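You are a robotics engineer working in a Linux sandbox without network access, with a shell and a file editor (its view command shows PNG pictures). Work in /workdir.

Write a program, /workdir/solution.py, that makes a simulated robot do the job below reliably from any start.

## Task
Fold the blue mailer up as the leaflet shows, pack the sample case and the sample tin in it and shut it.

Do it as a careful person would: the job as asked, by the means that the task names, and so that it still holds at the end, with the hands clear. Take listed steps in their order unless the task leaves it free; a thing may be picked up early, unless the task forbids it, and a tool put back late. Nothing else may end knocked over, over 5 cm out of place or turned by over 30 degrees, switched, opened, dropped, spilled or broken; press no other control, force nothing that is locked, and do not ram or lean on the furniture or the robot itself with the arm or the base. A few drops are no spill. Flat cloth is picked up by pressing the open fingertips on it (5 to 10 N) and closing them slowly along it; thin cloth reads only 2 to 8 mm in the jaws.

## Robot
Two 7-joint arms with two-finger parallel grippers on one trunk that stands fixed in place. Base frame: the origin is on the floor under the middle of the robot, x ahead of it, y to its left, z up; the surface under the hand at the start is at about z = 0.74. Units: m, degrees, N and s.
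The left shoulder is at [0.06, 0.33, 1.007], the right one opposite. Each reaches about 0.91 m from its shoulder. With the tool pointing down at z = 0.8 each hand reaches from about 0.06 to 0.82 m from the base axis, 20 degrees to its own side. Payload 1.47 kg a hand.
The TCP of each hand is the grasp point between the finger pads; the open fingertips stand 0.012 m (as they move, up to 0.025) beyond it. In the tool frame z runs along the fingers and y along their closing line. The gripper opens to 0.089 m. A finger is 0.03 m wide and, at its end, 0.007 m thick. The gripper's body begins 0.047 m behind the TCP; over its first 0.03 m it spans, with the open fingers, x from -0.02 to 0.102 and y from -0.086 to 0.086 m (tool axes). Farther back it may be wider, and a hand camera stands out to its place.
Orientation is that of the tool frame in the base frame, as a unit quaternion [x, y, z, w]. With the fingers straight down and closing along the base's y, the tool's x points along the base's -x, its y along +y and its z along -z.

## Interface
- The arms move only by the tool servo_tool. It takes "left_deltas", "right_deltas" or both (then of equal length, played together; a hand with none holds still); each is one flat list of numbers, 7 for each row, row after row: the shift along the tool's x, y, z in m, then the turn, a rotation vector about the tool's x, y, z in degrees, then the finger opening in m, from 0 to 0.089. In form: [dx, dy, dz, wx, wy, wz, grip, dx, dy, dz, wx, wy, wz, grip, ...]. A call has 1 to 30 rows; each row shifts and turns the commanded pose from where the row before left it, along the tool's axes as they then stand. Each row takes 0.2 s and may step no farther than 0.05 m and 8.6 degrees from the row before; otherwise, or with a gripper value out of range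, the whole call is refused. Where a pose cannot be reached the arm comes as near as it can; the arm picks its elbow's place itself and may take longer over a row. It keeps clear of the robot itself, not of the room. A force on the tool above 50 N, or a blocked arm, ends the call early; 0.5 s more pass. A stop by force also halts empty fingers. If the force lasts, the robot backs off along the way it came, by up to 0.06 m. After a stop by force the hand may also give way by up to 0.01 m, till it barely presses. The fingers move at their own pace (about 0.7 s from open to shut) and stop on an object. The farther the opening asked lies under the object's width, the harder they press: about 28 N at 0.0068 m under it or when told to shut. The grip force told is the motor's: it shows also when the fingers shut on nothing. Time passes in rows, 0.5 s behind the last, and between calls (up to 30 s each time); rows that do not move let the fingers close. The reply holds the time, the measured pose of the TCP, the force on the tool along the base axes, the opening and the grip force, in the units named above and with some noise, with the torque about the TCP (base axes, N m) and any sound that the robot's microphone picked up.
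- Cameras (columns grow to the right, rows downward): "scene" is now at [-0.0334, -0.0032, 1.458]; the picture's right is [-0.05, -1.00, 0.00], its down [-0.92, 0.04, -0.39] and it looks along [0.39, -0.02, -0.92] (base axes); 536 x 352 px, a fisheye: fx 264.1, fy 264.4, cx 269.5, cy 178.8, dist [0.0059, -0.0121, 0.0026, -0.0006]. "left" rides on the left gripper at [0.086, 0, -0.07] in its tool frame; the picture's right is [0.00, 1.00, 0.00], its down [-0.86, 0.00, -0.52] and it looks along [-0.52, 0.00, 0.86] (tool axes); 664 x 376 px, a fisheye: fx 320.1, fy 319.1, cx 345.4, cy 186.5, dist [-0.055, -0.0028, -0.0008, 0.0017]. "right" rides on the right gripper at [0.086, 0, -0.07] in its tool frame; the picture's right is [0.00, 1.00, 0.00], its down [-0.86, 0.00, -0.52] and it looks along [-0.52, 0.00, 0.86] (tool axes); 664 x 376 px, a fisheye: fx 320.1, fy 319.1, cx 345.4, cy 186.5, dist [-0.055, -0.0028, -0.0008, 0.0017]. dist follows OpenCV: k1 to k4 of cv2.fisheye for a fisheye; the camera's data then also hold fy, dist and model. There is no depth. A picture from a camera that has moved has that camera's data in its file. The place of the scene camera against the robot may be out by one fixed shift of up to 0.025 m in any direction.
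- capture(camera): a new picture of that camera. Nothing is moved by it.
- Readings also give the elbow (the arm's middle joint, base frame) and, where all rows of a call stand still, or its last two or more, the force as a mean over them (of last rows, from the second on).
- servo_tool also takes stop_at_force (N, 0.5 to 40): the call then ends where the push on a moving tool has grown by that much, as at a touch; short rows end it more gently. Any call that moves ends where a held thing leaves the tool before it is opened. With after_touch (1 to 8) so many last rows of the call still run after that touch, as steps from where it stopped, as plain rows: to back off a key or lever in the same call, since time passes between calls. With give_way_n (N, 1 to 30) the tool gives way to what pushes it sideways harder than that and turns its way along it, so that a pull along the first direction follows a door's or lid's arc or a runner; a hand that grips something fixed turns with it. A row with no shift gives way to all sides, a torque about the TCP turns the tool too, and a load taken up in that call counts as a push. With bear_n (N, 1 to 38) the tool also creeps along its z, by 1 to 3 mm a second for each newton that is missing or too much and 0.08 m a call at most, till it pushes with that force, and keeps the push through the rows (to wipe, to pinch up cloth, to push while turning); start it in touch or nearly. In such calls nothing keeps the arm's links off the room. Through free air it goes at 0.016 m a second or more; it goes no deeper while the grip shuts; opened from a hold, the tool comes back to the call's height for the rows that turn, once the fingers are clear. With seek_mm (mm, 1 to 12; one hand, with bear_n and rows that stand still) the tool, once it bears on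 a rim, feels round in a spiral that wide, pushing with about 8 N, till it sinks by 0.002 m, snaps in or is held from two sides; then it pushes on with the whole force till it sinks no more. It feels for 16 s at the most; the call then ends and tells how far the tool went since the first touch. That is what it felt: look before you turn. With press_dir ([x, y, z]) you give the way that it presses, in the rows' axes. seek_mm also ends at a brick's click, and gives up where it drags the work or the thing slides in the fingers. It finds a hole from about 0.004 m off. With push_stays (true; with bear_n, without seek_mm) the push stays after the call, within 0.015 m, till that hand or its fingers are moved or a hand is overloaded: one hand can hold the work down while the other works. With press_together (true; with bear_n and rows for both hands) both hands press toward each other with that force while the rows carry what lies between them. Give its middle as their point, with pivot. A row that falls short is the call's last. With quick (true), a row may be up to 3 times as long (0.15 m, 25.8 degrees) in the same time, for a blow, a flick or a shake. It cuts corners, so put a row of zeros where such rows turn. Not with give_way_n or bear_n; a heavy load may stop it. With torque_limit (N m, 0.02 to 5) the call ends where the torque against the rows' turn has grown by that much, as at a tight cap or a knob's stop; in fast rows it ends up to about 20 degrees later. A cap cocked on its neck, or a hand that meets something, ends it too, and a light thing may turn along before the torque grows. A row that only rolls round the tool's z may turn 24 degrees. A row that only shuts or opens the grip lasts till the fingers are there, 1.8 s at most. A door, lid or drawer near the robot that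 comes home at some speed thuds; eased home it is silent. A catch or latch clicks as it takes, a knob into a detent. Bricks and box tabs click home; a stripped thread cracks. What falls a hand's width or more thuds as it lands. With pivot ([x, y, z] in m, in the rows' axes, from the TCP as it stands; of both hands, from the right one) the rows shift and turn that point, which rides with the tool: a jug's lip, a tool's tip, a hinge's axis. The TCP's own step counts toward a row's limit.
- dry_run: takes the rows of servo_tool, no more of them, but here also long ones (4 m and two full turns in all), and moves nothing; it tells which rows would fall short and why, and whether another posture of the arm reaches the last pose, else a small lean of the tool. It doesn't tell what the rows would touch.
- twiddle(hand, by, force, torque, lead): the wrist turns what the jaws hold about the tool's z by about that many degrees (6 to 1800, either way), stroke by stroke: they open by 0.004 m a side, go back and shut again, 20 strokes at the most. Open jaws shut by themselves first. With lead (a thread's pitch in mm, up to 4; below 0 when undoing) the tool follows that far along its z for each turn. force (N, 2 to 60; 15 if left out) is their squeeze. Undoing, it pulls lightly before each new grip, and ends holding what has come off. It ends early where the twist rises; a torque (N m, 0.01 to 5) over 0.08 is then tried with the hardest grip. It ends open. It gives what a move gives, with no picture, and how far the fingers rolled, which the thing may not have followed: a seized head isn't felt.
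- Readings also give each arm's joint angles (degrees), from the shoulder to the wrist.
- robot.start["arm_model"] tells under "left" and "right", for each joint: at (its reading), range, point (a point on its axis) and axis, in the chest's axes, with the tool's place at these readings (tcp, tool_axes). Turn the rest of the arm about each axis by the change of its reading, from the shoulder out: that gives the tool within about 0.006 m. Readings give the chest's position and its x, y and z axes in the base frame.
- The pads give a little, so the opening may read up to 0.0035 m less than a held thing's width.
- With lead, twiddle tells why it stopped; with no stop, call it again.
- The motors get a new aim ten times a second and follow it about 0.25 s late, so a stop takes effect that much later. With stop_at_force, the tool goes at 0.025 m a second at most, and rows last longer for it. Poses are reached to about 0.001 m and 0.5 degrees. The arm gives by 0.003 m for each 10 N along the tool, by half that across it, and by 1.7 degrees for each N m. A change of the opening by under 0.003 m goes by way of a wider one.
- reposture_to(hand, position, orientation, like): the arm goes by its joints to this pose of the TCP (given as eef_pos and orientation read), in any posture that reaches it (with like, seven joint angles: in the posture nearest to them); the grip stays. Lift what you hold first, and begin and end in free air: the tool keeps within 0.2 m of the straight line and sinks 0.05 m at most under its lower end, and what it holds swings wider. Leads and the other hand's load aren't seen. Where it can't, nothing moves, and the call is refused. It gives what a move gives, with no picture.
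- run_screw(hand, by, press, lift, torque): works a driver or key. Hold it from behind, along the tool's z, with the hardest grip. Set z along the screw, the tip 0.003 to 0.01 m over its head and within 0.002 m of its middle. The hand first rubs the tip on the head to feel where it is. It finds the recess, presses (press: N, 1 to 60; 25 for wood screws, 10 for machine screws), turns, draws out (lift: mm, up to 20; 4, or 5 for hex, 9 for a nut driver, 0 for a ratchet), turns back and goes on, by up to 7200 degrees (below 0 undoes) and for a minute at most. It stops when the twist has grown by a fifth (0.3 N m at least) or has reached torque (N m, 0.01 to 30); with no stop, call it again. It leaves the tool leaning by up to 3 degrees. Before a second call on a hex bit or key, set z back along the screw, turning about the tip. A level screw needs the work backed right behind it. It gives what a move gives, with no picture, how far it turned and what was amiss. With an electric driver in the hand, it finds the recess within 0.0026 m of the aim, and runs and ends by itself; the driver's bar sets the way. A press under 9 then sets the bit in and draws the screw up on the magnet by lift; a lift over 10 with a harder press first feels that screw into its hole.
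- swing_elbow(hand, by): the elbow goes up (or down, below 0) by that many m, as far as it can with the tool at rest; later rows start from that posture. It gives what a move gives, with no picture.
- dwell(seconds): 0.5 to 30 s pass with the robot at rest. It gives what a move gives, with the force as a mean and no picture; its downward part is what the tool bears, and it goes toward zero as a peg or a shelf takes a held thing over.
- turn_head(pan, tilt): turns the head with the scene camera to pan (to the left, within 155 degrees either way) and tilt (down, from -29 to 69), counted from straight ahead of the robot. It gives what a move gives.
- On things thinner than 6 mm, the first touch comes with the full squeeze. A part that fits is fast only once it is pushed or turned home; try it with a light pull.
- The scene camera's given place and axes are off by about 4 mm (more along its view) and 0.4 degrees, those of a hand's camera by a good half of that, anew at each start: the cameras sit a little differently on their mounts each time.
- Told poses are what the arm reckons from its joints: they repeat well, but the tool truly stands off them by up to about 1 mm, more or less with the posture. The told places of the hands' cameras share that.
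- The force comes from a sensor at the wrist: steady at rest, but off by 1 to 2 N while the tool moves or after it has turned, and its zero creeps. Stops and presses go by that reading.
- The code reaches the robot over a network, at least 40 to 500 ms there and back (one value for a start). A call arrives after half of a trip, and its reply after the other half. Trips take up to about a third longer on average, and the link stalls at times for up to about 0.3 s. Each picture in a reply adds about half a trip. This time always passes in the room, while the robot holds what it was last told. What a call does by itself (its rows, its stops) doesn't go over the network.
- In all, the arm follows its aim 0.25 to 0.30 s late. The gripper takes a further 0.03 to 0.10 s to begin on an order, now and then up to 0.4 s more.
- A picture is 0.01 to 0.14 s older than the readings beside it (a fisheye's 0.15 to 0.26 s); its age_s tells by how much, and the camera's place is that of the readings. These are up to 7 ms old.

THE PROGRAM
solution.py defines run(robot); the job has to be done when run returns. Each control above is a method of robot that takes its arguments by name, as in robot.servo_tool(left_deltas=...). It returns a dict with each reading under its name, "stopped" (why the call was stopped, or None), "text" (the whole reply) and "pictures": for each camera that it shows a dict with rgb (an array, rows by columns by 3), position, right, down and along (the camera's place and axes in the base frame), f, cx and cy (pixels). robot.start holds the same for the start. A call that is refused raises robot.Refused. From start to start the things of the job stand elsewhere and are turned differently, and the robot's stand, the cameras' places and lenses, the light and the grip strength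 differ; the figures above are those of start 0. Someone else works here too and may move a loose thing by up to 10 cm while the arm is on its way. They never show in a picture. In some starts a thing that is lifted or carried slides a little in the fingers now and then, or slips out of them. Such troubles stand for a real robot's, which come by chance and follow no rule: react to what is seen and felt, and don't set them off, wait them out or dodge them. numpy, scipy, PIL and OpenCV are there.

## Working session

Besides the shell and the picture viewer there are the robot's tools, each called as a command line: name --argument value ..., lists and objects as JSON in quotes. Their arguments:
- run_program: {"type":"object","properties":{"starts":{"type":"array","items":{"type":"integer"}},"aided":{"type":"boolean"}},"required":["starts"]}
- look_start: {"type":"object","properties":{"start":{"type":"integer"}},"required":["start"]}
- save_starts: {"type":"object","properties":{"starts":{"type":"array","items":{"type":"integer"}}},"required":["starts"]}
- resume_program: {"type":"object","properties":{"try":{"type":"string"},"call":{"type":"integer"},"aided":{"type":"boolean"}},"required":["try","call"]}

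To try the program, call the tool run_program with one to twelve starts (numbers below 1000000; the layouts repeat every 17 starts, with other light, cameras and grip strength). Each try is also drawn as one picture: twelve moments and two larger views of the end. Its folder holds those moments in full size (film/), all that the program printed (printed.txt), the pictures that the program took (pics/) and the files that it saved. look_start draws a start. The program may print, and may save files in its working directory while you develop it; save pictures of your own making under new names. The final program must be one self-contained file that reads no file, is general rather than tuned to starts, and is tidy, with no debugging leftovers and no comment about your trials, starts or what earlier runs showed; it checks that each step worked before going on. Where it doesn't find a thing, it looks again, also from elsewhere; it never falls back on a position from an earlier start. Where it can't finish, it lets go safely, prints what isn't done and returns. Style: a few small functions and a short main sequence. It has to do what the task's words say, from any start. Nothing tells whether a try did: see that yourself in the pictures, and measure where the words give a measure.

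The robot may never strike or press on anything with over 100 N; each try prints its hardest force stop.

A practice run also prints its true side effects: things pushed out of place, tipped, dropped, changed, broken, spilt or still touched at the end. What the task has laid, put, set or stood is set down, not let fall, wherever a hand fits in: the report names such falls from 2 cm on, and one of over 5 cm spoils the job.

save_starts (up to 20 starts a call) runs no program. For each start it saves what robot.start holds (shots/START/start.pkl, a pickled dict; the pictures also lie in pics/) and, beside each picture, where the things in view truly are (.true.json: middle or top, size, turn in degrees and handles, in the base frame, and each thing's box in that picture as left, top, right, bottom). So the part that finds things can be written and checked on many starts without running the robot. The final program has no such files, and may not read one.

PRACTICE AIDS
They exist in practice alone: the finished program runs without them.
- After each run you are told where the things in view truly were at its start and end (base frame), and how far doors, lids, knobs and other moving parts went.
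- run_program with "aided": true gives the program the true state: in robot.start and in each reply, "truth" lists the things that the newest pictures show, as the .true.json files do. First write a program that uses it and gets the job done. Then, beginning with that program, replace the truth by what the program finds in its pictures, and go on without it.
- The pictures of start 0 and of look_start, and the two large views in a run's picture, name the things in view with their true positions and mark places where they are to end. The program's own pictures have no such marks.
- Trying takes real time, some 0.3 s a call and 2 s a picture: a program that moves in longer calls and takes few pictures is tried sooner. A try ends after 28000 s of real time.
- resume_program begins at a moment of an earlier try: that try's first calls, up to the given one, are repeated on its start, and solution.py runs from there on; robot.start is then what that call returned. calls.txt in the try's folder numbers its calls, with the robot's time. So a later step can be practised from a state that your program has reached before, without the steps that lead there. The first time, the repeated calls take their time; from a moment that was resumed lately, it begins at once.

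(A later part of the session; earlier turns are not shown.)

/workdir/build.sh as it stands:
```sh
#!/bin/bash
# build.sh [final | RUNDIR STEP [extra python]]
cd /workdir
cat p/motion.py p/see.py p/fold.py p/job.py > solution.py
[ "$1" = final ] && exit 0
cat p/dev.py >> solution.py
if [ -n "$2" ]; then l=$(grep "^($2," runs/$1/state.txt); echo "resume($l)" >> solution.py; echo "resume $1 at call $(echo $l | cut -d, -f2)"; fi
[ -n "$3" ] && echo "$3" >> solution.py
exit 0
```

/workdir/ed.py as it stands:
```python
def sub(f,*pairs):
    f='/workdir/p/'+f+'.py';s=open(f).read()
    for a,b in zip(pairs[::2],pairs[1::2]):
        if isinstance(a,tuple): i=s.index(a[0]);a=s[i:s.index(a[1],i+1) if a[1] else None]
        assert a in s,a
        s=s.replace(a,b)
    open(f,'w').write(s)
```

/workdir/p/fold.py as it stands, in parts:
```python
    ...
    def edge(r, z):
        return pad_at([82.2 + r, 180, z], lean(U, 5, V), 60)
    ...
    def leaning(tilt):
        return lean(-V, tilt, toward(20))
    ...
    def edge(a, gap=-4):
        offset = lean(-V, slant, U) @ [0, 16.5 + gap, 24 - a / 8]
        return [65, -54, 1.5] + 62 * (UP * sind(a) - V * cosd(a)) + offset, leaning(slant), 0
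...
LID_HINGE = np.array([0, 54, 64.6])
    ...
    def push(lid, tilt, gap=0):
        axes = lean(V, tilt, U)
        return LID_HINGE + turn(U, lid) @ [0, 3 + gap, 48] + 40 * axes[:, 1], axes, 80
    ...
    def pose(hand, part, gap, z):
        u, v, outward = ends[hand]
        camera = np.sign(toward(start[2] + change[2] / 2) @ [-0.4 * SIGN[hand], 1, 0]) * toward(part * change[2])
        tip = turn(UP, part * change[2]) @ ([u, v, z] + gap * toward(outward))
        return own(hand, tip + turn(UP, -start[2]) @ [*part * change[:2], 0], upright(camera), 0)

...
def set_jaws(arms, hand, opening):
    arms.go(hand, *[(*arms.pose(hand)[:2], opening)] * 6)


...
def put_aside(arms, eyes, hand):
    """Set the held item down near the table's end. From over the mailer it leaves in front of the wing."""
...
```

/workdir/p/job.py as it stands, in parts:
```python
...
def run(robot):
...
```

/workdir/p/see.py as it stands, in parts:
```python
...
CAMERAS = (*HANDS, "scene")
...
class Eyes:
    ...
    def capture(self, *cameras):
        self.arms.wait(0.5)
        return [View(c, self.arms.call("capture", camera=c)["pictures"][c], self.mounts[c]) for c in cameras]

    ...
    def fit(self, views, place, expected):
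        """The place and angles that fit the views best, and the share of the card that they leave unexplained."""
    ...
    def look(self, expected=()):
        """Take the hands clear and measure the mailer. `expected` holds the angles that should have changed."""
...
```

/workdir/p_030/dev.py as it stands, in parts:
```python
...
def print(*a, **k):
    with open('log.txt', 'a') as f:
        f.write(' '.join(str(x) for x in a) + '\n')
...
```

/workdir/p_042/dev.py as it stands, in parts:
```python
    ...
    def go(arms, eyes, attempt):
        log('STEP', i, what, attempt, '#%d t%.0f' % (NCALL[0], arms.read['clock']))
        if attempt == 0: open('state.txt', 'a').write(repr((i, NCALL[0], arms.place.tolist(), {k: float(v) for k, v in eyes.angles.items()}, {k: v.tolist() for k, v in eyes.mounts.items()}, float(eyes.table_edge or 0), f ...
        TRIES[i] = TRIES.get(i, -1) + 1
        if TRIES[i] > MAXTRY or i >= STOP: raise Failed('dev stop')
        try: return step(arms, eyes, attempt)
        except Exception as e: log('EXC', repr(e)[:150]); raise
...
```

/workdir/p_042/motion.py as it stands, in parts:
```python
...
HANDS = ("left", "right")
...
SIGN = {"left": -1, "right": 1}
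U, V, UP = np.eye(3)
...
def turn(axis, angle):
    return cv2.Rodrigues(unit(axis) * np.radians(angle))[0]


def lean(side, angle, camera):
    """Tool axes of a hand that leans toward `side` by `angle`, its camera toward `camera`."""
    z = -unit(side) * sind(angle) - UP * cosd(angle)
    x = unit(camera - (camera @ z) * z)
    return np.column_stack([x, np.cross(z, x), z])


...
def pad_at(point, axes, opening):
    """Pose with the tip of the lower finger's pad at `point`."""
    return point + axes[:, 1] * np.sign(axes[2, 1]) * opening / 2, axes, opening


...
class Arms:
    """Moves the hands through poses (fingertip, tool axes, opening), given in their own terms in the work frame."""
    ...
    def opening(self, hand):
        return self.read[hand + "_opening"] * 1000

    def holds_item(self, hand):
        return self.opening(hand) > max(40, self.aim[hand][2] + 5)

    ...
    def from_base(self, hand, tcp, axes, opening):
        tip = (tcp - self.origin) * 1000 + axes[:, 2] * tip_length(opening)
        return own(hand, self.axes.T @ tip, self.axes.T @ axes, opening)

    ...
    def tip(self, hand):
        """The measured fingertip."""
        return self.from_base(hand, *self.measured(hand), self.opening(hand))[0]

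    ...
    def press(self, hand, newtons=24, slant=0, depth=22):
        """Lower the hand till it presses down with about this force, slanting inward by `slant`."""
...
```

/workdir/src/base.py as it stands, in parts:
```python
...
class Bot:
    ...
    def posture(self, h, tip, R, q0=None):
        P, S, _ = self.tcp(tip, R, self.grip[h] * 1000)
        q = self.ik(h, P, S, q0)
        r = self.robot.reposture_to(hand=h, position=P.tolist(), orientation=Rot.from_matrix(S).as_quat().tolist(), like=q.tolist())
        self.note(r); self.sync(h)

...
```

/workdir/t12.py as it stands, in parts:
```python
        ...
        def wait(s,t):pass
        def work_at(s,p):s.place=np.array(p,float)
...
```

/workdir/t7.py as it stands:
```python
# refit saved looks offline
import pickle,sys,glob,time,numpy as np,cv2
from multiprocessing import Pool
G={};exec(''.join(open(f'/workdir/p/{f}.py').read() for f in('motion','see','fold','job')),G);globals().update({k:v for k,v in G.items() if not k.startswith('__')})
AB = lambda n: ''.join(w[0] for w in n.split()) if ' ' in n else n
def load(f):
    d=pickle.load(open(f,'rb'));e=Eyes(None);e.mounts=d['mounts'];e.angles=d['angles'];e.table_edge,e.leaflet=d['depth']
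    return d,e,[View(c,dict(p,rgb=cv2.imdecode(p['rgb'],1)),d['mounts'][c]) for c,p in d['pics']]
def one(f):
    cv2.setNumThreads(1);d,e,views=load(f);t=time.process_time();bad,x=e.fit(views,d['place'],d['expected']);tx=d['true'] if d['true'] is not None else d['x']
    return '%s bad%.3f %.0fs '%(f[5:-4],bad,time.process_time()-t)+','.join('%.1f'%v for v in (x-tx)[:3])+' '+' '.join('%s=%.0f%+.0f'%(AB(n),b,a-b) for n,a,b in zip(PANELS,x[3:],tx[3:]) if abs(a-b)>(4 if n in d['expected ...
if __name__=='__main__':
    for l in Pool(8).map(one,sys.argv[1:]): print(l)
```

```bash
cd /workdir; cat > e_.py <<'E'
from ed import sub
sub('motion',
'''        self.clicks = 0
''','''        self.clicks = 0
        self.tare()
''',
'''    def force(self, hand):
        return self.axes.T @ self.read[hand + "_force"] * [SIGN[hand], 1, 1]
''','''    def tare(self):
        """Note what the force sensors read with the hands free."""
        self.no_load = {h: np.array(self.read[h + "_force"]) for h in HANDS}

    def force(self, hand):
        return self.axes.T @ (self.read[hand + "_force"] - self.no_load[hand]) * [SIGN[hand], 1, 1]
''',
'''        A call also ends when card springs off a finger. Unless the hand is carrying something, the rows then go on.
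''','''        A call also ends when card springs off a finger or jolts the hand at rest. Unless a hand is carrying
        something, the rows then go on.
''',
'''            if carrying or "held thing" not in stopped:
''','''            jolted = any(f"({h} hand)" in stopped for h in HANDS if h not in plans)
            if carrying or not (jolted or "held thing" in stopped):
''',
'[self.from_base(h, *rest[0])], 4)','[self.from_base(h, *rest[0])], 3)')
sub('see','''            views = self.capture(*CAMERAS)
''','''            views = self.capture(*CAMERAS)
            arms.tare()
''')
sub('job',('def empty_hands','def run('),
'''def empty_hands(arms, eyes):
    """Set down a sample, and let go of card."""
    for hand in HANDS:
        with suppress(Blocked):
            if arms.holds_item(hand):
                put_aside(arms, eyes, hand)
            elif 1.5 < arms.opening(hand) < 25:
                set_jaws(arms, hand, 35)


''')
E
python3 e_.py
cat > /tmp/x.py <<'E'
DV=%s
_shut=STEPS[0][1]
def _s(arms,eyes,attempt):
    if attempt==0: arms.work_at(arms.place+[0,DV,0])
    return _shut(arms,eyes,attempt)
STEPS=[('22',_s)]
_play=Arms.play
def _fine(self,plans,**k):
    if any(f.name=='tuck_lid_in' for f in traceback.extract_stack()) and 12<len(plans['right']) and self.tip('right')[2]<170:
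        rows=plans['right']
        for i in range(0,len(rows),4): _play(self,{'right':rows[i:i+4]},**k)
        return False
    return _play(self,plans,**k)
if %s: Arms.play=_fine
MAXTRY=%s
E
./build.sh 047_start39 22 "$(printf "$(cat /tmp/x.py)" 0 True 0)"
```

```text
resume 047_start39 at call  515
```

resume_program --try "047_start39" --call 515 --aided true

```text
start 39: the program ran to its end; ended at 1238 s after 33 calls; force stops 0; side effects: none; picture: runs/048_start39/film.png
truly, at the start (base frame, m): blue mailer middle [0.574, -0.057, 0.741], turned -73.0 degrees; sample case middle [0.767, -0.424, 0.749], turned -123.0 degrees; blue mailer inside top [0.578, -0.056, 0.743], turned -73.0 degrees; sample tin middle [0.767, 0.364, 0.749], turned -154.0 degrees
truly, at the end (base frame, m): blue mailer left lid wing middle [0.501, 0.068, 0.816], turned to 94.9 degrees (shut 90.0, open 0.0); blue mailer left wall top middle [0.505, 0.078, 0.804], turned to 92.7 degrees (shut 90.0, open 0.0); blue mailer right lid wing middle [0.498, -0.092, 0.816], turned to 94.9 degrees (shut 90.0, open 0.0); blue mailer right wall top middle [0.501, -0.103, 0.804], turned to 91.8 degrees (shut 90.0, open 0.0); blue mailer left outer wall middle [0.505, 0.081, 0.773], turned to 89.6 degrees (shut 90.0, open 0.0); blue mailer right outer wall middle [0.501, -0.106, 0.773], turned to 89.6 degrees (shut 90.0, open 0.0); blue mailer tuck flap middle [0.445, -0.011, 0.856], turned to 55.5 degrees (shut 90.0, open 0.0); blue mailer lid middle [0.513, -0.013, 0.835], turned to 53.1 degrees (shut 90.0, open 0.0); blue mailer back wall middle [0.557, -0.014, 0.773], turned to 91.2 degrees (shut 90.0, open 0.0); blue mailer front wall middle [0.45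, -0.011, 0.773], turned to 91.2 degrees (shut 90.0, open 0.0)
truly, parts that move: blue mailer right front ear turns from 90 (shut) to 0 (open) degrees: -0 at the start, -66.3 to 157.4 on the way, 89.5 at the end; blue mailer right inner wall turns from 90 (shut) to 0 (open) degrees: 0 at the start, 0 to 109.1 on the way, 87.6 at the end; blue mailer right wall top turns from 90 (shut) to 0 (open) degrees: 0 at the start, -0.9 to 98.2 on the way, 91.8 at the end; blue mailer right outer wall turns from 90 (shut) to 0 (open) degrees: -0 at the start, -0.1 to 90.4 on the way, 89.6 at the end; blue mailer left inner wall turns from 90 (shut) to 0 (open) degrees: 0 at the start, 0 to 107.5 on the way, 86.7 at the end; blue mailer left wall top turns from 90 (shut) to 0 (open) degrees: 0 at the start, -0.4 to 98.2 on the way, 92.7 at the end; blue mailer front wall turns from 90 (shut) to 0 (open) degrees: -0 at the start, -0 to 157.4 on the way, 91.2 at the end; blue mailer left back ear turns from 90 (shut) to 0 (open) degrees: 0 at the start, -68.1 to 154.9 on the way, 89.7 at the end
Could not 22: dev stop. Not done: 22.
```

```bash
cd /workdir; grep tuck_lid runs/048_start39/log.txt | sed -E 's/.* R /R /' ; python3 - <<'E'
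from t7 import *
def clasp(lid,tuck,opening,gap=0):
    point = LID_HINGE + turn(U, lid) @ ([0, 0, 104.6] + turn(U, tuck) @ [0, 1.5 + gap, 32])
    p=pad_at(point, lean(-V, 10, U), opening);rear=2*p[0]-point
    d=rear-LID_HINGE
    return point[1:].round(),p[0][1:].round(),rear[1:].round(),'rear at lid %.0f r %.0f'%(np.degrees(np.arctan2(-d[1],d[2])),np.hypot(*d[1:]))
for w in (40,60,55),(44, 80, 50), (50, 101, 49), (54, 115, 47), (62, 116, 54), (69, 114, 63): print(w,*clasp(*w))
E
for r in runs/047_* runs/042_*; do echo -n "$(basename $r) "; grep -A2 -m1 "tuck_lid_in" $r/log.txt | tail -2 | sed -E 's/.*\| //' | tr '\n' ' '; echo; done
```

```text
R 0,-29,71 F2,0,2 g82 | 1,4,-1 tuck=56 
(40, 60, 55) [-45. 141.] [-18. 145.] [  9. 150.] rear at lid 28 r 97
(44, 80, 50) [-46. 123.] [-21. 128.] [  3. 132.] rear at lid 37 r 84
(50, 101, 49) [-43. 105.] [-19. 109.] [  5. 113.] rear at lid 45 r 69
(54, 115, 47) [-38.  95.] [-15.  99.] [  8. 103.] rear at lid 50 r 60
(62, 116, 54) [-41.  82.] [-14.  86.] [12. 91.] rear at lid 58 r 50
(69, 114, 63) [-43.  70.] [-12.  76.] [19. 81.] rear at lid 65 r 39
047_start24 -0,0,0 lid=65 tuck=107  0,0,-0 lid=67  
047_start28 
047_start34 0,0,-0 lid=65 tuck=107  0,0,-0  
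047_start35 -1,-0,0 lid=66 tuck=113  -1,-0,0 tuck=107  
047_start36 1,1,0 lid=64 tuck=107  1,1,-0 lid=66  
047_start37 3,-0,-0 lid=62 tuck=112  3,-0,-0 tuck=107  
047_start38 
047_start39 -0,4,-0 lid=63 tuck=99  -0,4,-1 lid=69 tuck=64  
047_start42 2,2,-0 lid=65 tuck=110  2,2,-0 tuck=107  
047_start532 0,3,-0 lid=62 tuck=108  0,3,-1 lid=66 tuck=106  
042_start17 1,2,-0 lid=66 tuck=106  1,2,-0  
042_start21 0,1,-0 lid=63 tuck=113  0,1,-0 lid=66 tuck=106  
042_start23 -0,1,0 lid=64 tuck=111  0,0,0 tuck=106  
042_start24 
042_start27 -0,0,0 lid=66 tuck=111  -0,0,0 tuck=106  
042_start28 
042_start30 1,1,0 lid=66 tuck=114  2,1,1 tuck=106  
042_start31 0,2,-0 lid=63 tuck=112  0,2,-0 lid=65 tuck=106  
042_start32 1,4,-0 lid=63 tuck=108  1,2,-1 lid=69 tuck=105  
042_start33 -1,0,0 lid=64 tuck=107  -1,0,0 lid=66  
```

```bash
cd /workdir; grep -E "_fine|LOOK" runs/048_start39/log.txt | sed -E 's/.* R /R /' | tail -18
```

```text
R 0,-20,153 F1,-4,-3 g55 | 0,5,-1 
R 1,-21,142 F1,-4,-3 g53 | 0,5,-1 
R 0,-21,131 F1,-4,-2 g51 | 0,5,-1 lid=41 tuck=75 
R 0,-20,121 F1,-5,-2 g50 | 0,5,-1 lid=43 tuck=85 
R 0,-19,110 F2,-6,-2 g50 | 0,5,-1 lid=47 tuck=94 
R 1,-15,100 F1,-4,-2 g47 | 0,5,-1 lid=50 tuck=108 
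R 0,-15,90 F2,-6,-1 g53 | 0,5,-1 lid=57 
R -1,-14,85 F3,-10,7 g63 | 0,5,-0 tuck=104 
R 0,-21,79 F0,-2,-1 g73 | 0,5,-0 lid=64 tuck=87 
R 1,-29,83 F1,-1,-2 g80 | 1,5,-0 tuck=64 
R 1,-31,87 F2,-3,-1 g80 | 1,5,-1 lid=68 
R 0,-31,76 F2,-2,2 g81 | 1,5,-1 lid=85 tuck=61 
R 0,-29,74 F3,-0,3 g82 | 1,5,-1 tuck=58 
R 0,-28,72 F2,1,4 g82 | 1,5,-1 
R 0,-33,95 F1,-3,-3 g80 | 1,4,-1 lid=66 
  _fine:1232 #542 t1232 |  ri=88 
LOOK #547 14,501,-1 bad0.000 1s lid=55 tuck=91
  _fine:1232 #548 t1238 |  
```

```bash
cd /workdir; grep -E "^  .* R " runs/047_start39/log.txt | sed -E 's/ L [^R]* R / R /; s/ \|.*//' | awk '{k=$1; sub(/:.*/,"",k); if(k!=p)print; p=k}' | tail -32 | grep -v -E "press|insist"; for r in runs/047_* runs/042_*; do grep -m1 "lower_lid" $r/log.txt | sed -E 's/.* R [^ ]* (F[^ ]*).*/\1/' | tr '\n' ' '; done
```

```text
  pin_side:601 #321 t755 R 89,0,79 F0,-4,-3 g0
  roll_side:703 #331 t769 R 88,-0,65 F2,-1,18 g0
  seat_tabs:719 #338 t790 R 87,-1,66 F1,-2,17 g0
  seat_tabs:722 #346 t804 R 87,-1,66 F1,-1,17 g0
  pin_base:594 #354 t824 R 19,-17,104 F3,-11,-7 g0
  stand_lid_up:733 #364 t841 R 21,-24,5 F4,-5,17 g0
  fold_flap_in:670 #366 t848 R 20,-24,5 F4,-6,17 g0
  stand_lid_up:733 #390 t904 R 63,121,155 F1,-4,-1 g0
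  fold_flap_in:670 #392 t910 R 109,105,103 F1,-4,-1 g0
  take_stock:225 #396 t921 R 57,53,104 F1,-4,-2 g11
  fold_flap_in:672 #397 t922 R 56,50,102 F3,-2,-0 g11
  crease_tuck:741 #416 t966 R 1,67,172 F0,-3,-3 g89
  pick_up:865 #431 t1003 R 483,616,38 F0,-1,-2 g74
  set_jaws:884 #435 t1010 R 483,616,6 F-0,0,-0 g45
  put_in_box:915 #436 t1015 R 232,-16,21 F2,-8,-4 g45
  set_down:892 #440 t1023 R 33,-1,20 F0,0,-0 g45
  take_stock:225 #442 t1027 R 33,-1,9 F-0,-0,1 g45
  set_jaws:884 #443 t1029 R 33,-1,8 F-0,-0,0 g52
  set_down:897 #444 t1032 R 33,-1,97 F-0,-0,-0 g52
  lower_lid:753 #507 t1143 R 51,160,135 F-2,7,3 g0
  tuck_lid_in:768 #525 t1185 R -0,-20,152 F-2,8,5 g55
  tuck_lid_in:775 #530 t1214 R 0,-30,73 F-1,12,11 g82
  tuck_lid_in:775 #555 t1277 R -0,-31,72 F-2,11,9 g82
  tuck_lid_in:775 #576 t1336 R 0,-30,73 F-1,12,10 g82
  tuck_lid_in:775 #599 t1398 R 0,-29,72 F-1,12,9 g82
F-0,-0,0 F0,-1,0 F3,3,2 F1,0,0 F-0,0,0 F-2,7,3 F0,1,-1 F0,0,0 F-0,-0,-1 F-0,0,-0 F-1,-0,-1 F1,3,-1 F0,-0,-0 F1,-0,1 F6,3,-1 F1,-4,-0 
```

```bash
cd /workdir; cat > e_.py <<'E'
from ed import sub
sub('motion',
'''        self.tare()
''','''        self.no_load = dict.fromkeys(HANDS, np.zeros(3))
''',
('    def tare(self):','    def force('),'',
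'''    def go_each(''','''    def hover(self, hand, *way, step=30):
        """Go to a pose in free air and zero the hand's force there, since its offset depends on the posture."""
        self.go(hand, *way, step=step)
        self.no_load[hand] = np.array(self.read[hand + "_force"])

    def go_each(''')
sub('see','''            arms.tare()
''','')
sub('fold',
'arms.go(hand, ([u, v, 180], lean(-V, tilt, -V), opening), [u, v, z + 15], step=30)','arms.hover(hand, ([u, v, 180], lean(-V, tilt, -V), opening), [u, v, z + 15])',
'arms.go(hand, ([u + 30, v, 130], lean(U, tilt, U), 0), [u, v, 78], step=30)','arms.hover(hand, ([u + 30, v, 130], lean(U, tilt, U), 0), [u, v, 78])',
'arms.go("right", (tip + 115 * U, axes, 0), tip)','arms.hover("right", (tip + 115 * U, axes, 0), tip)',
'arms.go("right", aside, (edge(0, 12)[0] + 110 * UP, leaning(slant), 0), edge(0, 12), step=30)','arms.hover("right", aside, (edge(0, 12)[0] + 110 * UP, leaning(slant), 0), edge(0, 12))',
'arms.go(hand, ([88, v, 92], lean(-V, 20, V), 0), step=20)','arms.hover(hand, ([88, v, 92], lean(-V, 20, V), 0), step=20)',
'arms.go(hand, clasp(lid, tuck, 55, 60), clasp(lid, tuck, 55, 8))','arms.hover(hand, clasp(lid, 58, 55, 60), clasp(lid, 58, 55, 8))',
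'arms.go(hand, push(lid, 12, 60), push(lid, 12, 8))','arms.hover(hand, push(lid, 12, 60), push(lid, 12, 8))',
'def tuck_lid_in(arms, hand, lid, tuck):','def tuck_lid_in(arms, hand, lid):',
'(44, 80, 50), (50, 101, 49), (54, 115, 47), (62, 116, 54), (69, 114, 63)','(44, 82, 49), (49, 106, 46), (53, 124, 42), (62, 125, 50), (69, 119, 61)')
sub('job',' - 90, eyes.angles["tuck"])',' - 90)')
E
python3 e_.py
./build.sh 047_start39 22 "$(printf "$(cat /tmp/x.py)" -2 True 0)"
```

```text
resume 047_start39 at call  515
```

resume_program --try "047_start39" --call 515 --aided true

```text
start 39: the program ran to its end; ended at 1235 s after 30 calls; force stops 0; side effects: none; picture: runs/049_start39/film.png
truly, at the start (base frame, m): blue mailer middle [0.574, -0.057, 0.741], turned -73.0 degrees; sample case middle [0.767, -0.424, 0.749], turned -123.0 degrees; blue mailer inside top [0.578, -0.056, 0.743], turned -73.0 degrees; sample tin middle [0.767, 0.364, 0.749], turned -154.0 degrees
truly, at the end (base frame, m): blue mailer left wall top middle [0.508, 0.079, 0.804], turned to 92.7 degrees (shut 90.0, open 0.0); blue mailer right wall top middle [0.504, -0.101, 0.804], turned to 91.8 degrees (shut 90.0, open 0.0); blue mailer right outer wall middle [0.504, -0.105, 0.773], turned to 89.6 degrees (shut 90.0, open 0.0); blue mailer left outer wall middle [0.508, 0.082, 0.773], turned to 89.6 degrees (shut 90.0, open 0.0); blue mailer left lid wing middle [0.509, 0.069, 0.779], turned to 94.9 degrees (shut 90.0, open 0.0); blue mailer right lid wing middle [0.505, -0.091, 0.779], turned to 94.9 degrees (shut 90.0, open 0.0); blue mailer right inner wall middle [0.504, -0.098, 0.773], turned to 87.6 degrees (shut 90.0, open 0.0); blue mailer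 left inner wall middle [0.508, 0.075, 0.773], turned to 86.6 degrees (shut 90.0, open 0.0); blue mailer lid middle [0.506, -0.011, 0.802], turned to 91.3 degrees (shut 90.0, open 0.0); blue mailer back wall middle [0.559, -0.012, 0.773], turned to 91.2 degrees (shut 90.0, open 0.0); blue mailer front wall middle [0.451, -0.01, 0.773], turned to 89.1 degrees (shut 90.0, open 0.0)
truly, parts that move: blue mailer left lid wing turns from 90 (shut) to 0 (open) degrees: 94.9 at the start, 94.9 to 94.9 on the way, 94.9 at the end; blue mailer right lid wing turns from 90 (shut) to 0 (open) degrees: 95 at the start, 94.9 to 95 on the way, 94.9 at the end; blue mailer left wall top turns from 90 (shut) to 0 (open) degrees: 92.9 at the start, 92.7 to 92.9 on the way, 92.7 at the end; blue mailer right wall top turns from 90 (shut) to 0 (open) degrees: 91.8 at the start, 91.8 to 91.8 on the way, 91.8 at the end; blue mailer left outer wall turns from 90 (shut) to 0 (open) degrees: 89.6 at the start, 89.6 to 90.4 on the way, 89.6 at the end; blue mailer right outer wall turns from 90 (shut) to 0 (open) degrees: 89.6 at the start, 89.6 to 89.6 on the way, 89.6 at the end; blue mailer tuck flap turns from 90 (shut) to 0 (open) degrees: 63.9 at the start, 63.9 to 113.5 on the way, 88.3 at the end; blue mailer lid turns from 90 (shut) to 0 (open) degrees: 38.4 at the start, 38.3 to 91.3 on the way, 91.3 at the end
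The mailer is folded, packed and shut.
```

```bash
cd /workdir; grep -E "_fine|LOOK" runs/049_start39/log.txt | sed -E 's/.* R /R /' | tail -16 | head -11; ./build.sh 047_start39 22 "$(printf "$(cat /tmp/x.py)" 9 True 0)"
```

```text
R 0,-20,155 F-3,8,5 g55 | -1,6,-1 
R 1,-20,143 F0,0,-0 g53 | -1,6,-1 
R -0,-20,133 F1,-0,1 g50 | -0,6,-1 tuck=74 
R 1,-20,122 F1,-1,1 g48 | -0,7,-1 lid=42 tuck=85 
R 1,-17,112 F1,-2,1 g47 | -0,7,-1 lid=45 tuck=95 
R 1,-13,102 F1,-2,2 g44 | -0,7,-1 lid=50 tuck=108 
R 1,-12,93 F1,-3,2 g47 | -0,7,-1 lid=56 tuck=114 
R 1,-11,81 F1,-2,2 g56 | -0,7,-0 lid=63 tuck=110 
R 0,-15,77 F1,2,1 g66 | 0,7,-0 lid=66 tuck=106 
R 0,-26,80 F1,0,1 g78 | 0,7,-0 
R 0,-29,87 F1,0,3 g80 | 0,7,-0 lid=68 
resume 047_start39 at call  515
```

resume_program --try "047_start39" --call 515 --aided true

```text
start 39: the program ran to its end; ended at 1238 s after 33 calls; force stops 0; side effects: none; picture: runs/050_start39/film.png
truly, at the start (base frame, m): blue mailer middle [0.574, -0.057, 0.741], turned -73.0 degrees; sample case middle [0.767, -0.424, 0.749], turned -123.0 degrees; blue mailer inside top [0.578, -0.056, 0.743], turned -73.0 degrees; sample tin middle [0.767, 0.364, 0.749], turned -154.0 degrees
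truly, at the end (base frame, m): blue mailer middle [0.504, -0.013, 0.741], turned -91.0 degrees; blue mailer left lid wing middle [0.502, 0.067, 0.817], turned to 94.9 degrees (shut 90.0, open 0.0); blue mailer left wall top middle [0.505, 0.078, 0.804], turned to 92.7 degrees (shut 90.0, open 0.0); blue mailer right lid wing middle [0.5, -0.093, 0.817], turned to 94.9 degrees (shut 90.0, open 0.0); blue mailer right wall top middle [0.503, -0.103, 0.804], turned to 91.7 degrees (shut 90.0, open 0.0); blue mailer left outer wall middle [0.505, 0.081, 0.773], turned to 89.6 degrees (shut 90.0, open 0.0); blue mailer right outer wall middle [0.503, -0.106, 0.773], turned to 89.6 degrees (shut 90.0, open 0.0); blue mailer tuck flap middle [0.447, -0.012, 0.854], turned to 62.5 degrees (shut 90.0, open 0.0); blue mailer lid middle [0.515, -0.013, 0.836], turned to 52.5 degrees (shut 90.0, open 0.0); blue mailer back wall middle [0.557, -0.013, 0.773], turned to 91.2 degrees (shut 90.0, open 0.0); blue mailer front wall middle [0.451, -0.012, 0.773], turned to 91.1 degrees (shut 90.0, open 0.0)
truly, parts that move: blue mailer left lid wing turns from 90 (shut) to 0 (open) degrees: 94.9 at the start, 94.9 to 94.9 on the way, 94.9 at the end; blue mailer right lid wing turns from 90 (shut) to 0 (open) degrees: 95 at the start, 94.9 to 95 on the way, 94.9 at the end; blue mailer left wall top turns from 90 (shut) to 0 (open) degrees: 92.9 at the start, 92.7 to 92.9 on the way, 92.7 at the end; blue mailer right wall top turns from 90 (shut) to 0 (open) degrees: 91.8 at the start, 91.7 to 91.8 on the way, 91.7 at the end; blue mailer left outer wall turns from 90 (shut) to 0 (open) degrees: 89.6 at the start, 89.6 to 90.4 on the way, 89.6 at the end; blue mailer right outer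 wall turns from 90 (shut) to 0 (open) degrees: 89.6 at the start, 89.6 to 89.6 on the way, 89.6 at the end; blue mailer tuck flap turns from 90 (shut) to 0 (open) degrees: 63.9 at the start, 62.5 to 126.2 on the way, 62.5 at the end; blue mailer lid turns from 90 (shut) to 0 (open) degrees: 38.4 at the start, 38.3 to 84.9 on the way, 52.5 at the end
Could not 22: dev stop. Not done: 22.
```

```bash
cd /workdir; grep -E "_fine|LOOK" runs/050_start39/log.txt | sed -E 's/.* R /R /' | tail -16 | head -13
```

```text
R 0,-21,133 F0,-2,2 g50 | -0,-5,-1 lid=41 tuck=81 
R -0,-20,123 F1,-2,2 g49 | -0,-5,-1 lid=44 tuck=95 
R 0,-19,113 F1,-3,3 g48 | -0,-5,-1 lid=48 tuck=108 
R 0,-14,103 F1,-3,2 g43 | 0,-3,0 lid=52 tuck=124 
R -0,-12,92 F-0,-3,2 g47 | 0,-3,1 tuck=126 
R 0,-10,82 F1,-2,2 g56 | 1,-3,1 lid=56 tuck=124 
R -0,-14,78 F-2,2,2 g68 | 1,-3,1 tuck=113 
R 1,-26,80 F2,1,2 g78 | 1,-4,0 lid=60 tuck=92 
R -0,-29,87 F2,1,3 g81 | 1,-4,0 lid=63 tuck=72 
R -0,-30,76 F1,2,4 g81 | 1,-4,0 lid=84 tuck=70 
R -0,-28,74 F1,4,6 g82 | 1,-4,0 tuck=66 
R -0,-27,72 F1,5,7 g83 | 1,-4,0 
R 0,-33,95 F0,0,-1 g80 | 1,-5,-0 lid=61 
```

```bash
cd /workdir; cat > e_.py <<'E'
from ed import sub
sub('fold',
('    def clasp(lid, tuck','    def push('),
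'''    def clasp(lid, tuck, down_flap, opening, gap=0):
        point = LID_HINGE + turn(U, lid) @ ([0, 0, 104.6] + turn(U, tuck) @ [0, 1.5 + gap, down_flap])
        return pad_at(point, lean(-V, 10, U), opening)
''',
'clasp(lid, 58, 55, 60), clasp(lid, 58, 55, 8)','clasp(lid, 60, 32, 55, 60), clasp(lid, 60, 32, 55, 8)',
'(44, 82, 49), (49, 106, 46), (53, 124, 42), (62, 125, 50), (69, 119, 61)','(44, 82, 32, 49), (49, 106, 32, 46), (54, 121, 32, 43), (60, 119, 28, 42), (72, 107, 18, 42)',
'push(70, -7), push(73, 5)','push(73, -7), push(76, 5)')
E
python3 e_.py; ./build.sh 047_start39 22 "$(printf "$(cat /tmp/x.py)" 10 True 0)"
```

```text
resume 047_start39 at call  515
```

resume_program --try "047_start39" --call 515 --aided true

```text
start 39: the program ran to its end; ended at 1233 s after 30 calls; force stops 0; side effects: none; picture: runs/051_start39/film.png
truly, at the start (base frame, m): blue mailer middle [0.574, -0.057, 0.741], turned -73.0 degrees; sample case middle [0.767, -0.424, 0.749], turned -123.0 degrees; blue mailer inside top [0.578, -0.056, 0.743], turned -73.0 degrees; sample tin middle [0.767, 0.364, 0.749], turned -154.0 degrees
truly, at the end (base frame, m): blue mailer right wall top middle [0.505, -0.101, 0.804], turned to 91.7 degrees (shut 90.0, open 0.0); blue mailer left wall top middle [0.508, 0.079, 0.804], turned to 92.8 degrees (shut 90.0, open 0.0); blue mailer right outer wall middle [0.505, -0.105, 0.773], turned to 89.6 degrees (shut 90.0, open 0.0); blue mailer left outer wall middle [0.508, 0.082, 0.773], turned to 89.6 degrees (shut 90.0, open 0.0); blue mailer right lid wing middle [0.506, -0.091, 0.779], turned to 94.9 degrees (shut 90.0, open 0.0); blue mailer right inner wall middle [0.505, -0.098,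 0.773], turned to 87.6 degrees (shut 90.0, open 0.0); blue mailer left lid wing middle [0.509, 0.069, 0.779], turned to 94.9 degrees (shut 90.0, open 0.0); blue mailer left inner wall middle [0.508, 0.075, 0.773], turned to 86.6 degrees (shut 90.0, open 0.0); blue mailer lid middle [0.507, -0.011, 0.802], turned to 91.3 degrees (shut 90.0, open 0.0); blue mailer back wall middle [0.56, -0.012, 0.773], turned to 91.2 degrees (shut 90.0, open 0.0); blue mailer front wall middle [0.452, -0.01, 0.773], turned to 89.1 degrees (shut 90.0, open 0.0)
truly, parts that move: blue mailer left lid wing turns from 90 (shut) to 0 (open) degrees: 94.9 at the start, 94.9 to 94.9 on the way, 94.9 at the end; blue mailer right lid wing turns from 90 (shut) to 0 (open) degrees: 95 at the start, 94.9 to 95 on the way, 94.9 at the end; blue mailer left wall top turns from 90 (shut) to 0 (open) degrees: 92.9 at the start, 92.8 to 92.9 on the way, 92.8 at the end; blue mailer right wall top turns from 90 (shut) to 0 (open) degrees: 91.8 at the start, 91.7 to 91.8 on the way, 91.7 at the end; blue mailer left outer wall turns from 90 (shut) to 0 (open) degrees: 89.6 at the start, 89.6 to 90.4 on the way, 89.6 at the end; blue mailer right outer wall turns from 90 (shut) to 0 (open) degrees: 89.6 at the start, 89.6 to 89.6 on the way, 89.6 at the end; blue mailer tuck flap turns from 90 (shut) to 0 (open) degrees: 63.9 at the start, 63.9 to 123.2 on the way, 88.3 at the end; blue mailer lid turns from 90 (shut) to 0 (open) degrees: 38.4 at the start, 38.3 to 91.3 on the way, 91.3 at the end
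The mailer is folded, packed and shut.
```

```bash
cd /workdir; grep -E "_fine|LOOK" runs/051_start39/log.txt | sed -E 's/.* R /R /' | tail -16 | head -13;  ./build.sh 047_start39 22 "$(printf "$(cat /tmp/x.py)" -2 True 0)"
```

```text
  _fine:1232 #523 t1179 L 100,1,62 F4,-2,18 g0 | -1,-6,-1 
R 0,-19,153 F-2,8,5 g55 | -1,-6,-1 
R 0,-20,142 F0,-1,0 g53 | -1,-6,-1 tuck=69 
R 0,-22,131 F0,-2,1 g50 | -1,-6,-1 lid=42 tuck=82 
R 0,-21,120 F1,-3,2 g48 | -1,-6,-1 lid=45 tuck=97 
R 1,-19,110 F1,-4,2 g47 | -0,-5,-0 lid=49 tuck=111 
R 0,-16,100 F-0,-4,2 g43 | 0,-4,0 lid=54 tuck=123 
R 0,-21,92 F0,-2,1 g43 | 0,-4,0 lid=57 tuck=121 
R 0,-25,86 F-0,1,3 g44 | 0,-4,0 lid=63 tuck=118 
R 1,-30,81 F0,-0,2 g80 | 0,-4,0 tuck=107 
R 0,-31,86 F1,1,3 g80 | 0,-4,0 
R 0,-29,78 F1,3,6 g82 | 0,-4,0 lid=79 tuck=100 
R 0,-31,70 F0,2,4 g81 | 0,-4,0 lid=91 tuck=88 
resume 047_start39 at call  515
```

resume_program --try "047_start39" --call 515 --aided true

```text
start 39: the program ran to its end; ended at 1241 s after 34 calls; force stops 0; side effects: none; picture: runs/052_start39/film.png
truly, at the start (base frame, m): blue mailer middle [0.574, -0.057, 0.741], turned -73.0 degrees; sample case middle [0.767, -0.424, 0.749], turned -123.0 degrees; blue mailer inside top [0.578, -0.056, 0.743], turned -73.0 degrees; sample tin middle [0.767, 0.364, 0.749], turned -154.0 degrees
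truly, at the end (base frame, m): blue mailer middle [0.503, -0.012, 0.741], turned -91.0 degrees; blue mailer left lid wing middle [0.501, 0.068, 0.818], turned to 94.9 degrees (shut 90.0, open 0.0); blue mailer left wall top middle [0.505, 0.078, 0.804], turned to 92.7 degrees (shut 90.0, open 0.0); blue mailer right lid wing middle [0.498, -0.092, 0.818], turned to 94.9 degrees (shut 90.0, open 0.0); blue mailer right wall top middle [0.501, -0.103, 0.804], turned to 91.8 degrees (shut 90.0, open 0.0); blue mailer left outer wall middle [0.505, 0.081, 0.773], turned to 89.6 degrees (shut 90.0, open 0.0); blue mailer right outer wall middle [0.501, -0.106, 0.773], turned to 89.6 degrees (shut 90.0, open 0.0); blue mailer tuck flap middle [0.445, -0.011, 0.861], turned to 51.4 degrees (shut 90.0, open 0.0); blue mailer lid middle [0.514, -0.013, 0.836], turned to 51.4 degrees (shut 90.0, open 0.0); blue mailer back wall middle [0.556, -0.014, 0.773], turned to 91.2 degrees (shut 90.0, open 0.0); blue mailer front wall middle [0.446, -0.011, 0.773], turned to 84.8 degrees (shut 90.0, open 0.0)
truly, parts that move: blue mailer left lid wing turns from 90 (shut) to 0 (open) degrees: 94.9 at the start, 94.9 to 94.9 on the way, 94.9 at the end; blue mailer right lid wing turns from 90 (shut) to 0 (open) degrees: 95 at the start, 94.9 to 95 on the way, 94.9 at the end; blue mailer left wall top turns from 90 (shut) to 0 (open) degrees: 92.9 at the start, 92.7 to 92.9 on the way, 92.7 at the end; blue mailer right wall top turns from 90 (shut) to 0 (open) degrees: 91.8 at the start, 91.8 to 91.8 on the way, 91.8 at the end; blue mailer left outer wall turns from 90 (shut) to 0 (open) degrees: 89.6 at the start, 89.6 to 90.4 on the way, 89.6 at the end; blue mailer right outer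 wall turns from 90 (shut) to 0 (open) degrees: 89.6 at the start, 89.6 to 89.6 on the way, 89.6 at the end; blue mailer tuck flap turns from 90 (shut) to 0 (open) degrees: 63.9 at the start, 46.4 to 107.5 on the way, 51.4 at the end; blue mailer lid turns from 90 (shut) to 0 (open) degrees: 38.4 at the start, 38.2 to 83.3 on the way, 51.4 at the end
Could not 22: dev stop. Not done: 22.
```

```bash
cd /workdir; grep -E "_fine|LOOK" runs/052_start39/log.txt | sed -E 's/.* R /R /' | tail -16 | head -13
```

```text
R 0,-20,120 F0,-1,1 g48 | -0,6,-1 lid=43 tuck=85 
R 0,-18,110 F0,-2,2 g47 | -0,7,-0 lid=48 tuck=94 
R 0,-14,100 F-0,-1,1 g44 | -0,7,-0 lid=53 tuck=108 
R 0,-18,95 F-0,2,5 g44 | 0,7,-0 lid=58 tuck=104 
R 0,-20,95 F1,-0,2 g45 | -0,6,-1 
! 533 _fine stopped in row 4 (right hand): the held thing left the tool; the commanded pose is now the
R 0,-21,94 F6,1,18 g47 | -0,6,-1 front=86 tuck=98 
R -0,-30,79 F0,-0,3 g80 | -0,6,-1 lid=71 tuck=64 
R -1,-31,83 F0,0,2 g80 | 0,6,-1 
R -1,-28,77 F1,4,6 g81 | 0,6,-1 lid=82 tuck=51 
R -0,-26,73 F0,6,8 g82 | 0,6,-1 tuck=47 
R -0,-26,72 F-0,6,8 g82 | 0,6,-1 
R 0,-34,94 F0,-0,0 g80 | 1,6,-1 lid=68 tuck=51 
```

```bash
cd /workdir; cat > e_.py <<'E'
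from ed import sub
sub('fold',
'(54, 121, 32, 43), (60, 119, 28, 42), (72, 107, 18, 42)','(53, 125, 32, 42), (60, 126, 30, 44), (76, 106, 16, 42)',
'push(73, -7), push(76, 5)','push(76, -7), push(79, 5)','push(83, 12)','push(85, 12)')
E
python3 e_.py; ./build.sh 047_start39 22 "$(printf "$(cat /tmp/x.py)" 10 True 0)"
```

```text
resume 047_start39 at call  515
```

resume_program --try "047_start39" --call 515 --aided true

```text
start 39: the program ran to its end; ended at 1235 s after 32 calls; force stops 0; side effects: none; picture: runs/053_start39/film.png
truly, at the start (base frame, m): blue mailer middle [0.574, -0.057, 0.741], turned -73.0 degrees; sample case middle [0.767, -0.424, 0.749], turned -123.0 degrees; blue mailer inside top [0.578, -0.056, 0.743], turned -73.0 degrees; sample tin middle [0.767, 0.364, 0.749], turned -154.0 degrees
truly, at the end (base frame, m): blue mailer right wall top middle [0.503, -0.102, 0.804], turned to 91.6 degrees (shut 90.0, open 0.0); blue mailer left wall top middle [0.507, 0.079, 0.804], turned to 92.7 degrees (shut 90.0, open 0.0); blue mailer right outer wall middle [0.503, -0.105, 0.773], turned to 89.6 degrees (shut 90.0, open 0.0); blue mailer left outer wall middle [0.507, 0.082, 0.773], turned to 89.6 degrees (shut 90.0, open 0.0); blue mailer right lid wing middle [0.503, -0.092, 0.784], turned to 94.9 degrees (shut 90.0, open 0.0); blue mailer left lid wing middle [0.506, 0.068, 0.784], turned to 94.9 degrees (shut 90.0, open 0.0); blue mailer lid middle [0.506, -0.012, 0.807], turned to 86.0 degrees (shut 90.0, open 0.0); blue mailer tuck flap middle [0.454, -0.01, 0.782], turned to 93.4 degrees (shut 90.0, open 0.0); blue mailer back wall middle [0.559, -0.013, 0.773], turned to 91.2 degrees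 (shut 90.0, open 0.0); blue mailer front wall middle [0.451, -0.01, 0.773], turned to 89.3 degrees (shut 90.0, open 0.0)
truly, parts that move: blue mailer left lid wing turns from 90 (shut) to 0 (open) degrees: 94.9 at the start, 94.9 to 94.9 on the way, 94.9 at the end; blue mailer right lid wing turns from 90 (shut) to 0 (open) degrees: 95 at the start, 94.9 to 95 on the way, 94.9 at the end; blue mailer left wall top turns from 90 (shut) to 0 (open) degrees: 92.9 at the start, 92.7 to 92.9 on the way, 92.7 at the end; blue mailer right wall top turns from 90 (shut) to 0 (open) degrees: 91.8 at the start, 91.6 to 91.8 on the way, 91.6 at the end; blue mailer left outer wall turns from 90 (shut) to 0 (open) degrees: 89.6 at the start, 89.6 to 90.4 on the way, 89.6 at the end; blue mailer right outer wall turns from 90 (shut) to 0 (open) degrees: 89.6 at the start, 89.6 to 89.6 on the way, 89.6 at the end; blue mailer tuck flap turns from 90 (shut) to 0 (open) degrees: 63.9 at the start, 63.9 to 125.2 on the way, 93.4 at the end; blue mailer lid turns from 90 (shut) to 0 (open) degrees: 38.4 at the start, 38.3 to 86 on the way, 86 at the end
The mailer is folded, packed and shut.
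```

```bash
cd /workdir; grep -E "_fine|LOOK" runs/053_start39/log.txt | sed -E 's/.* R /R /' | tail -12 | head -9;  ./build.sh 047_start39 22 "$(printf "$(cat /tmp/x.py)" -2 False 0)"
```

```text
R 1,-19,110 F1,-4,2 g46 | -0,-6,-0 lid=49 tuck=112 
R 0,-13,101 F1,-4,2 g43 | 0,-5,0 lid=53 tuck=125 
R 0,-14,91 F-2,1,2 g46 | 0,-4,0 lid=56 
R 0,-21,85 F-2,4,2 g44 | 0,-4,0 lid=62 
R 1,-31,78 F1,0,4 g81 | 0,-5,0 lid=64 tuck=107 
R 1,-31,83 F1,0,3 g81 | 0,-5,0 lid=68 
R 1,-30,77 F0,4,6 g82 | 0,-5,0 lid=79 tuck=101 
R 0,-28,74 F0,5,7 g83 | 0,-5,0 lid=82 tuck=98 
R 1,-28,71 F0,5,6 g83 | 0,-5,-0 lid=85 tuck=94 
resume 047_start39 at call  515
```

resume_program --try "047_start39" --call 515 --aided true

```text
start 39: the program ran to its end; ended at 1229 s after 25 calls; force stops 0; side effects: none; picture: runs/054_start39/film.png
truly, at the start (base frame, m): blue mailer middle [0.574, -0.057, 0.741], turned -73.0 degrees; sample case middle [0.767, -0.424, 0.749], turned -123.0 degrees; blue mailer inside top [0.578, -0.056, 0.743], turned -73.0 degrees; sample tin middle [0.767, 0.364, 0.749], turned -154.0 degrees
truly, at the end (base frame, m): blue mailer left wall top middle [0.504, 0.079, 0.804], turned to 92.8 degrees (shut 90.0, open 0.0); blue mailer right wall top middle [0.503, -0.102, 0.804], turned to 91.8 degrees (shut 90.0, open 0.0); blue mailer left outer wall middle [0.504, 0.082, 0.773], turned to 89.6 degrees (shut 90.0, open 0.0); blue mailer right outer wall middle [0.503, -0.105, 0.773], turned to 89.6 degrees (shut 90.0, open 0.0); blue mailer left lid wing middle [0.505, 0.068, 0.779], turned to 94.9 degrees (shut 90.0, open 0.0); blue mailer left inner wall middle [0.504, 0.075, 0.773], turned to 86.6 degrees (shut 90.0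, open 0.0); blue mailer right lid wing middle [0.504, -0.092, 0.779], turned to 94.9 degrees (shut 90.0, open 0.0); blue mailer right inner wall middle [0.503, -0.098, 0.773], turned to 87.6 degrees (shut 90.0, open 0.0); blue mailer lid middle [0.504, -0.012, 0.802], turned to 91.3 degrees (shut 90.0, open 0.0); blue mailer back wall middle [0.557, -0.012, 0.773], turned to 91.2 degrees (shut 90.0, open 0.0); blue mailer front wall middle [0.449, -0.011, 0.773], turned to 89.1 degrees (shut 90.0, open 0.0)
truly, parts that move: blue mailer left lid wing turns from 90 (shut) to 0 (open) degrees: 94.9 at the start, 94.9 to 94.9 on the way, 94.9 at the end; blue mailer right lid wing turns from 90 (shut) to 0 (open) degrees: 95 at the start, 94.9 to 95 on the way, 94.9 at the end; blue mailer left wall top turns from 90 (shut) to 0 (open) degrees: 92.9 at the start, 92.8 to 92.9 on the way, 92.8 at the end; blue mailer right wall top turns from 90 (shut) to 0 (open) degrees: 91.8 at the start, 91.8 to 91.8 on the way, 91.8 at the end; blue mailer left outer wall turns from 90 (shut) to 0 (open) degrees: 89.6 at the start, 89.6 to 90.4 on the way, 89.6 at the end; blue mailer right outer wall turns from 90 (shut) to 0 (open) degrees: 89.6 at the start, 89.6 to 89.6 on the way, 89.6 at the end; blue mailer tuck flap turns from 90 (shut) to 0 (open) degrees: 63.9 at the start, 63.9 to 104.6 on the way, 88.3 at the end; blue mailer lid turns from 90 (shut) to 0 (open) degrees: 38.4 at the start, 38.2 to 91.3 on the way, 91.3 at the end
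Could not 22: dev stop. Not done: 22.
```

```bash
cd /workdir; grep -E "tuck_lid|LOOK" runs/054_start39/log.txt | sed -E 's/.* R /R /'
```

```text
R 1,-24,82 F-0,-0,-0 g42 | 0,7,-0 lid=70 tuck=105 
! 527 tuck_lid_in stopped in row 30 (right hand): the held thing left the tool; the commanded pose is now th
R -0,-32,82 F-1,-0,2 g81 | 1,7,-1 lid=74 tuck=103 
R -1,-31,76 F1,1,3 g81 | 1,7,-1 lid=86 tuck=93 
R -0,-31,71 F1,1,4 g81 | 1,7,-1 
R 0,-34,95 F-0,-1,-1 g80 | 1,7,-1 
LOOK #539 13,501,-0 bad0.000 1s lid=81 tuck=91
```

```bash
cd /workdir; cat > e_.py <<'E'
from ed import sub
sub('fold',
('def tuck_lid_in','# ---------------------------------------------------------------- carrying'),
'''def tuck_lid_in(arms, hand, lid):
    """Clasp the lid and its flap, steer the flap in behind the front wall, and push on with the rear finger."""
    def clasp(lid, tuck, down_flap, opening, gap=0):
        point = LID_HINGE + turn(U, lid) @ ([0, 0, 104.6] + turn(U, tuck) @ [0, 1.5 + gap, down_flap])
        return pad_at(point, lean(-V, 10, U), opening)
    def push(lid, tilt):
        axes = lean(V, tilt, U)
        return LID_HINGE + turn(U, lid) @ [0, 3, 48] + 40 * axes[:, 1], axes, 80
    arms.go(hand, clasp(lid, 60, 32, 55, 60), clasp(lid, 60, 32, 55, 8), step=30)
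    way = (44, 82, 32, 49), (49, 106, 32, 46), (53, 124, 32, 42), (60, 124, 30, 44), (76, 106, 16, 42)
    arms.go(hand, *[clasp(*w) for w in way], push(76, -7), push(79, 5), push(85, 12), push(92, 12), step=3)
    arms.go(hand, arms.pose(hand)[0] + 30 * UP, step=10)


def press_lid_home(arms, hand):
    """Returns whether the lid's front edge went down level with the walls."""
    arms.hover(hand, ([0, -35, 110], lean(U, 10, U), 0))
    arms.go(hand, [0, -35, 67], step=4)
    arms.press(hand, 12, depth=12)
    arms.wait(15)
    level = arms.tip(hand)[2] < 68
    arms.go(hand, [0, -35, 85], step=3)
    return level


''')
sub('job',
('    tuck_lid_in(arms','SIDES ='),
'''    if eyes.angles["lid"] < 68:
        tuck_lid_in(arms, "right", eyes.angles["lid"])
    level = press_lid_home(arms, "right")
    eyes.look({"lid": 92, "tuck": 90})
    return level and eyes.angles["lid"] > 80


''')
E
python3 e_.py; python3 t7.py runs/054_start39/look539.pkl; python3 - <<'E'
from t7 import *
for f in ['runs/054_start39/look539.pkl']+glob.glob('runs/05[0-3]_start39/look*.pkl'):
    d,e,views=load(f)
    print(f,[e.fit(views,d['place'],ex)[1][[0,1,5,6]].round(1) for ex in ({'lid':89,'tuck':91},{'lid':92,'tuck':90},{'lid':92,'tuck':100})])
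E
./build.sh 047_start39 22 "$(printf "$(cat /tmp/x.py)" 11 False 0)"
```

```text
054_start39/look539 bad0.000 1s 0.0,0.0,0.0 
runs/054_start39/look539.pkl [array([ 13.3, 501.2,  80.8,  91. ]), array([ 13.6, 501.2,  82.2,  90. ]), array([ 13.6, 501.2,  82.2, 100. ])]
runs/053_start39/look547.pkl [array([ 13.2, 502.4,  89. ,  91. ]), array([ 13.2, 502.2,  92. ,  90. ]), array([ 13.2, 502.2,  92. , 100. ])]
runs/050_start39/look547.pkl [array([ 14.2, 501.3,  54.5,  91. ]), array([ 14.5, 501.2,  54.4,  90. ]), array([ 14.5, 501.2,  54.4, 100. ])]
runs/052_start39/look548.pkl [array([ 14. , 500.2,  53.5,  91. ]), array([ 14.1, 500.4,  53.4,  90. ]), array([ 14.1, 500.4,  53.4, 100. ])]
runs/051_start39/look545.pkl [array([ 12.5, 503.1,  89. ,  91. ]), array([ 12.8, 503.6,  92. ,  90. ]), array([ 12.8, 503.6,  92. , 100. ])]
resume 047_start39 at call  515
```

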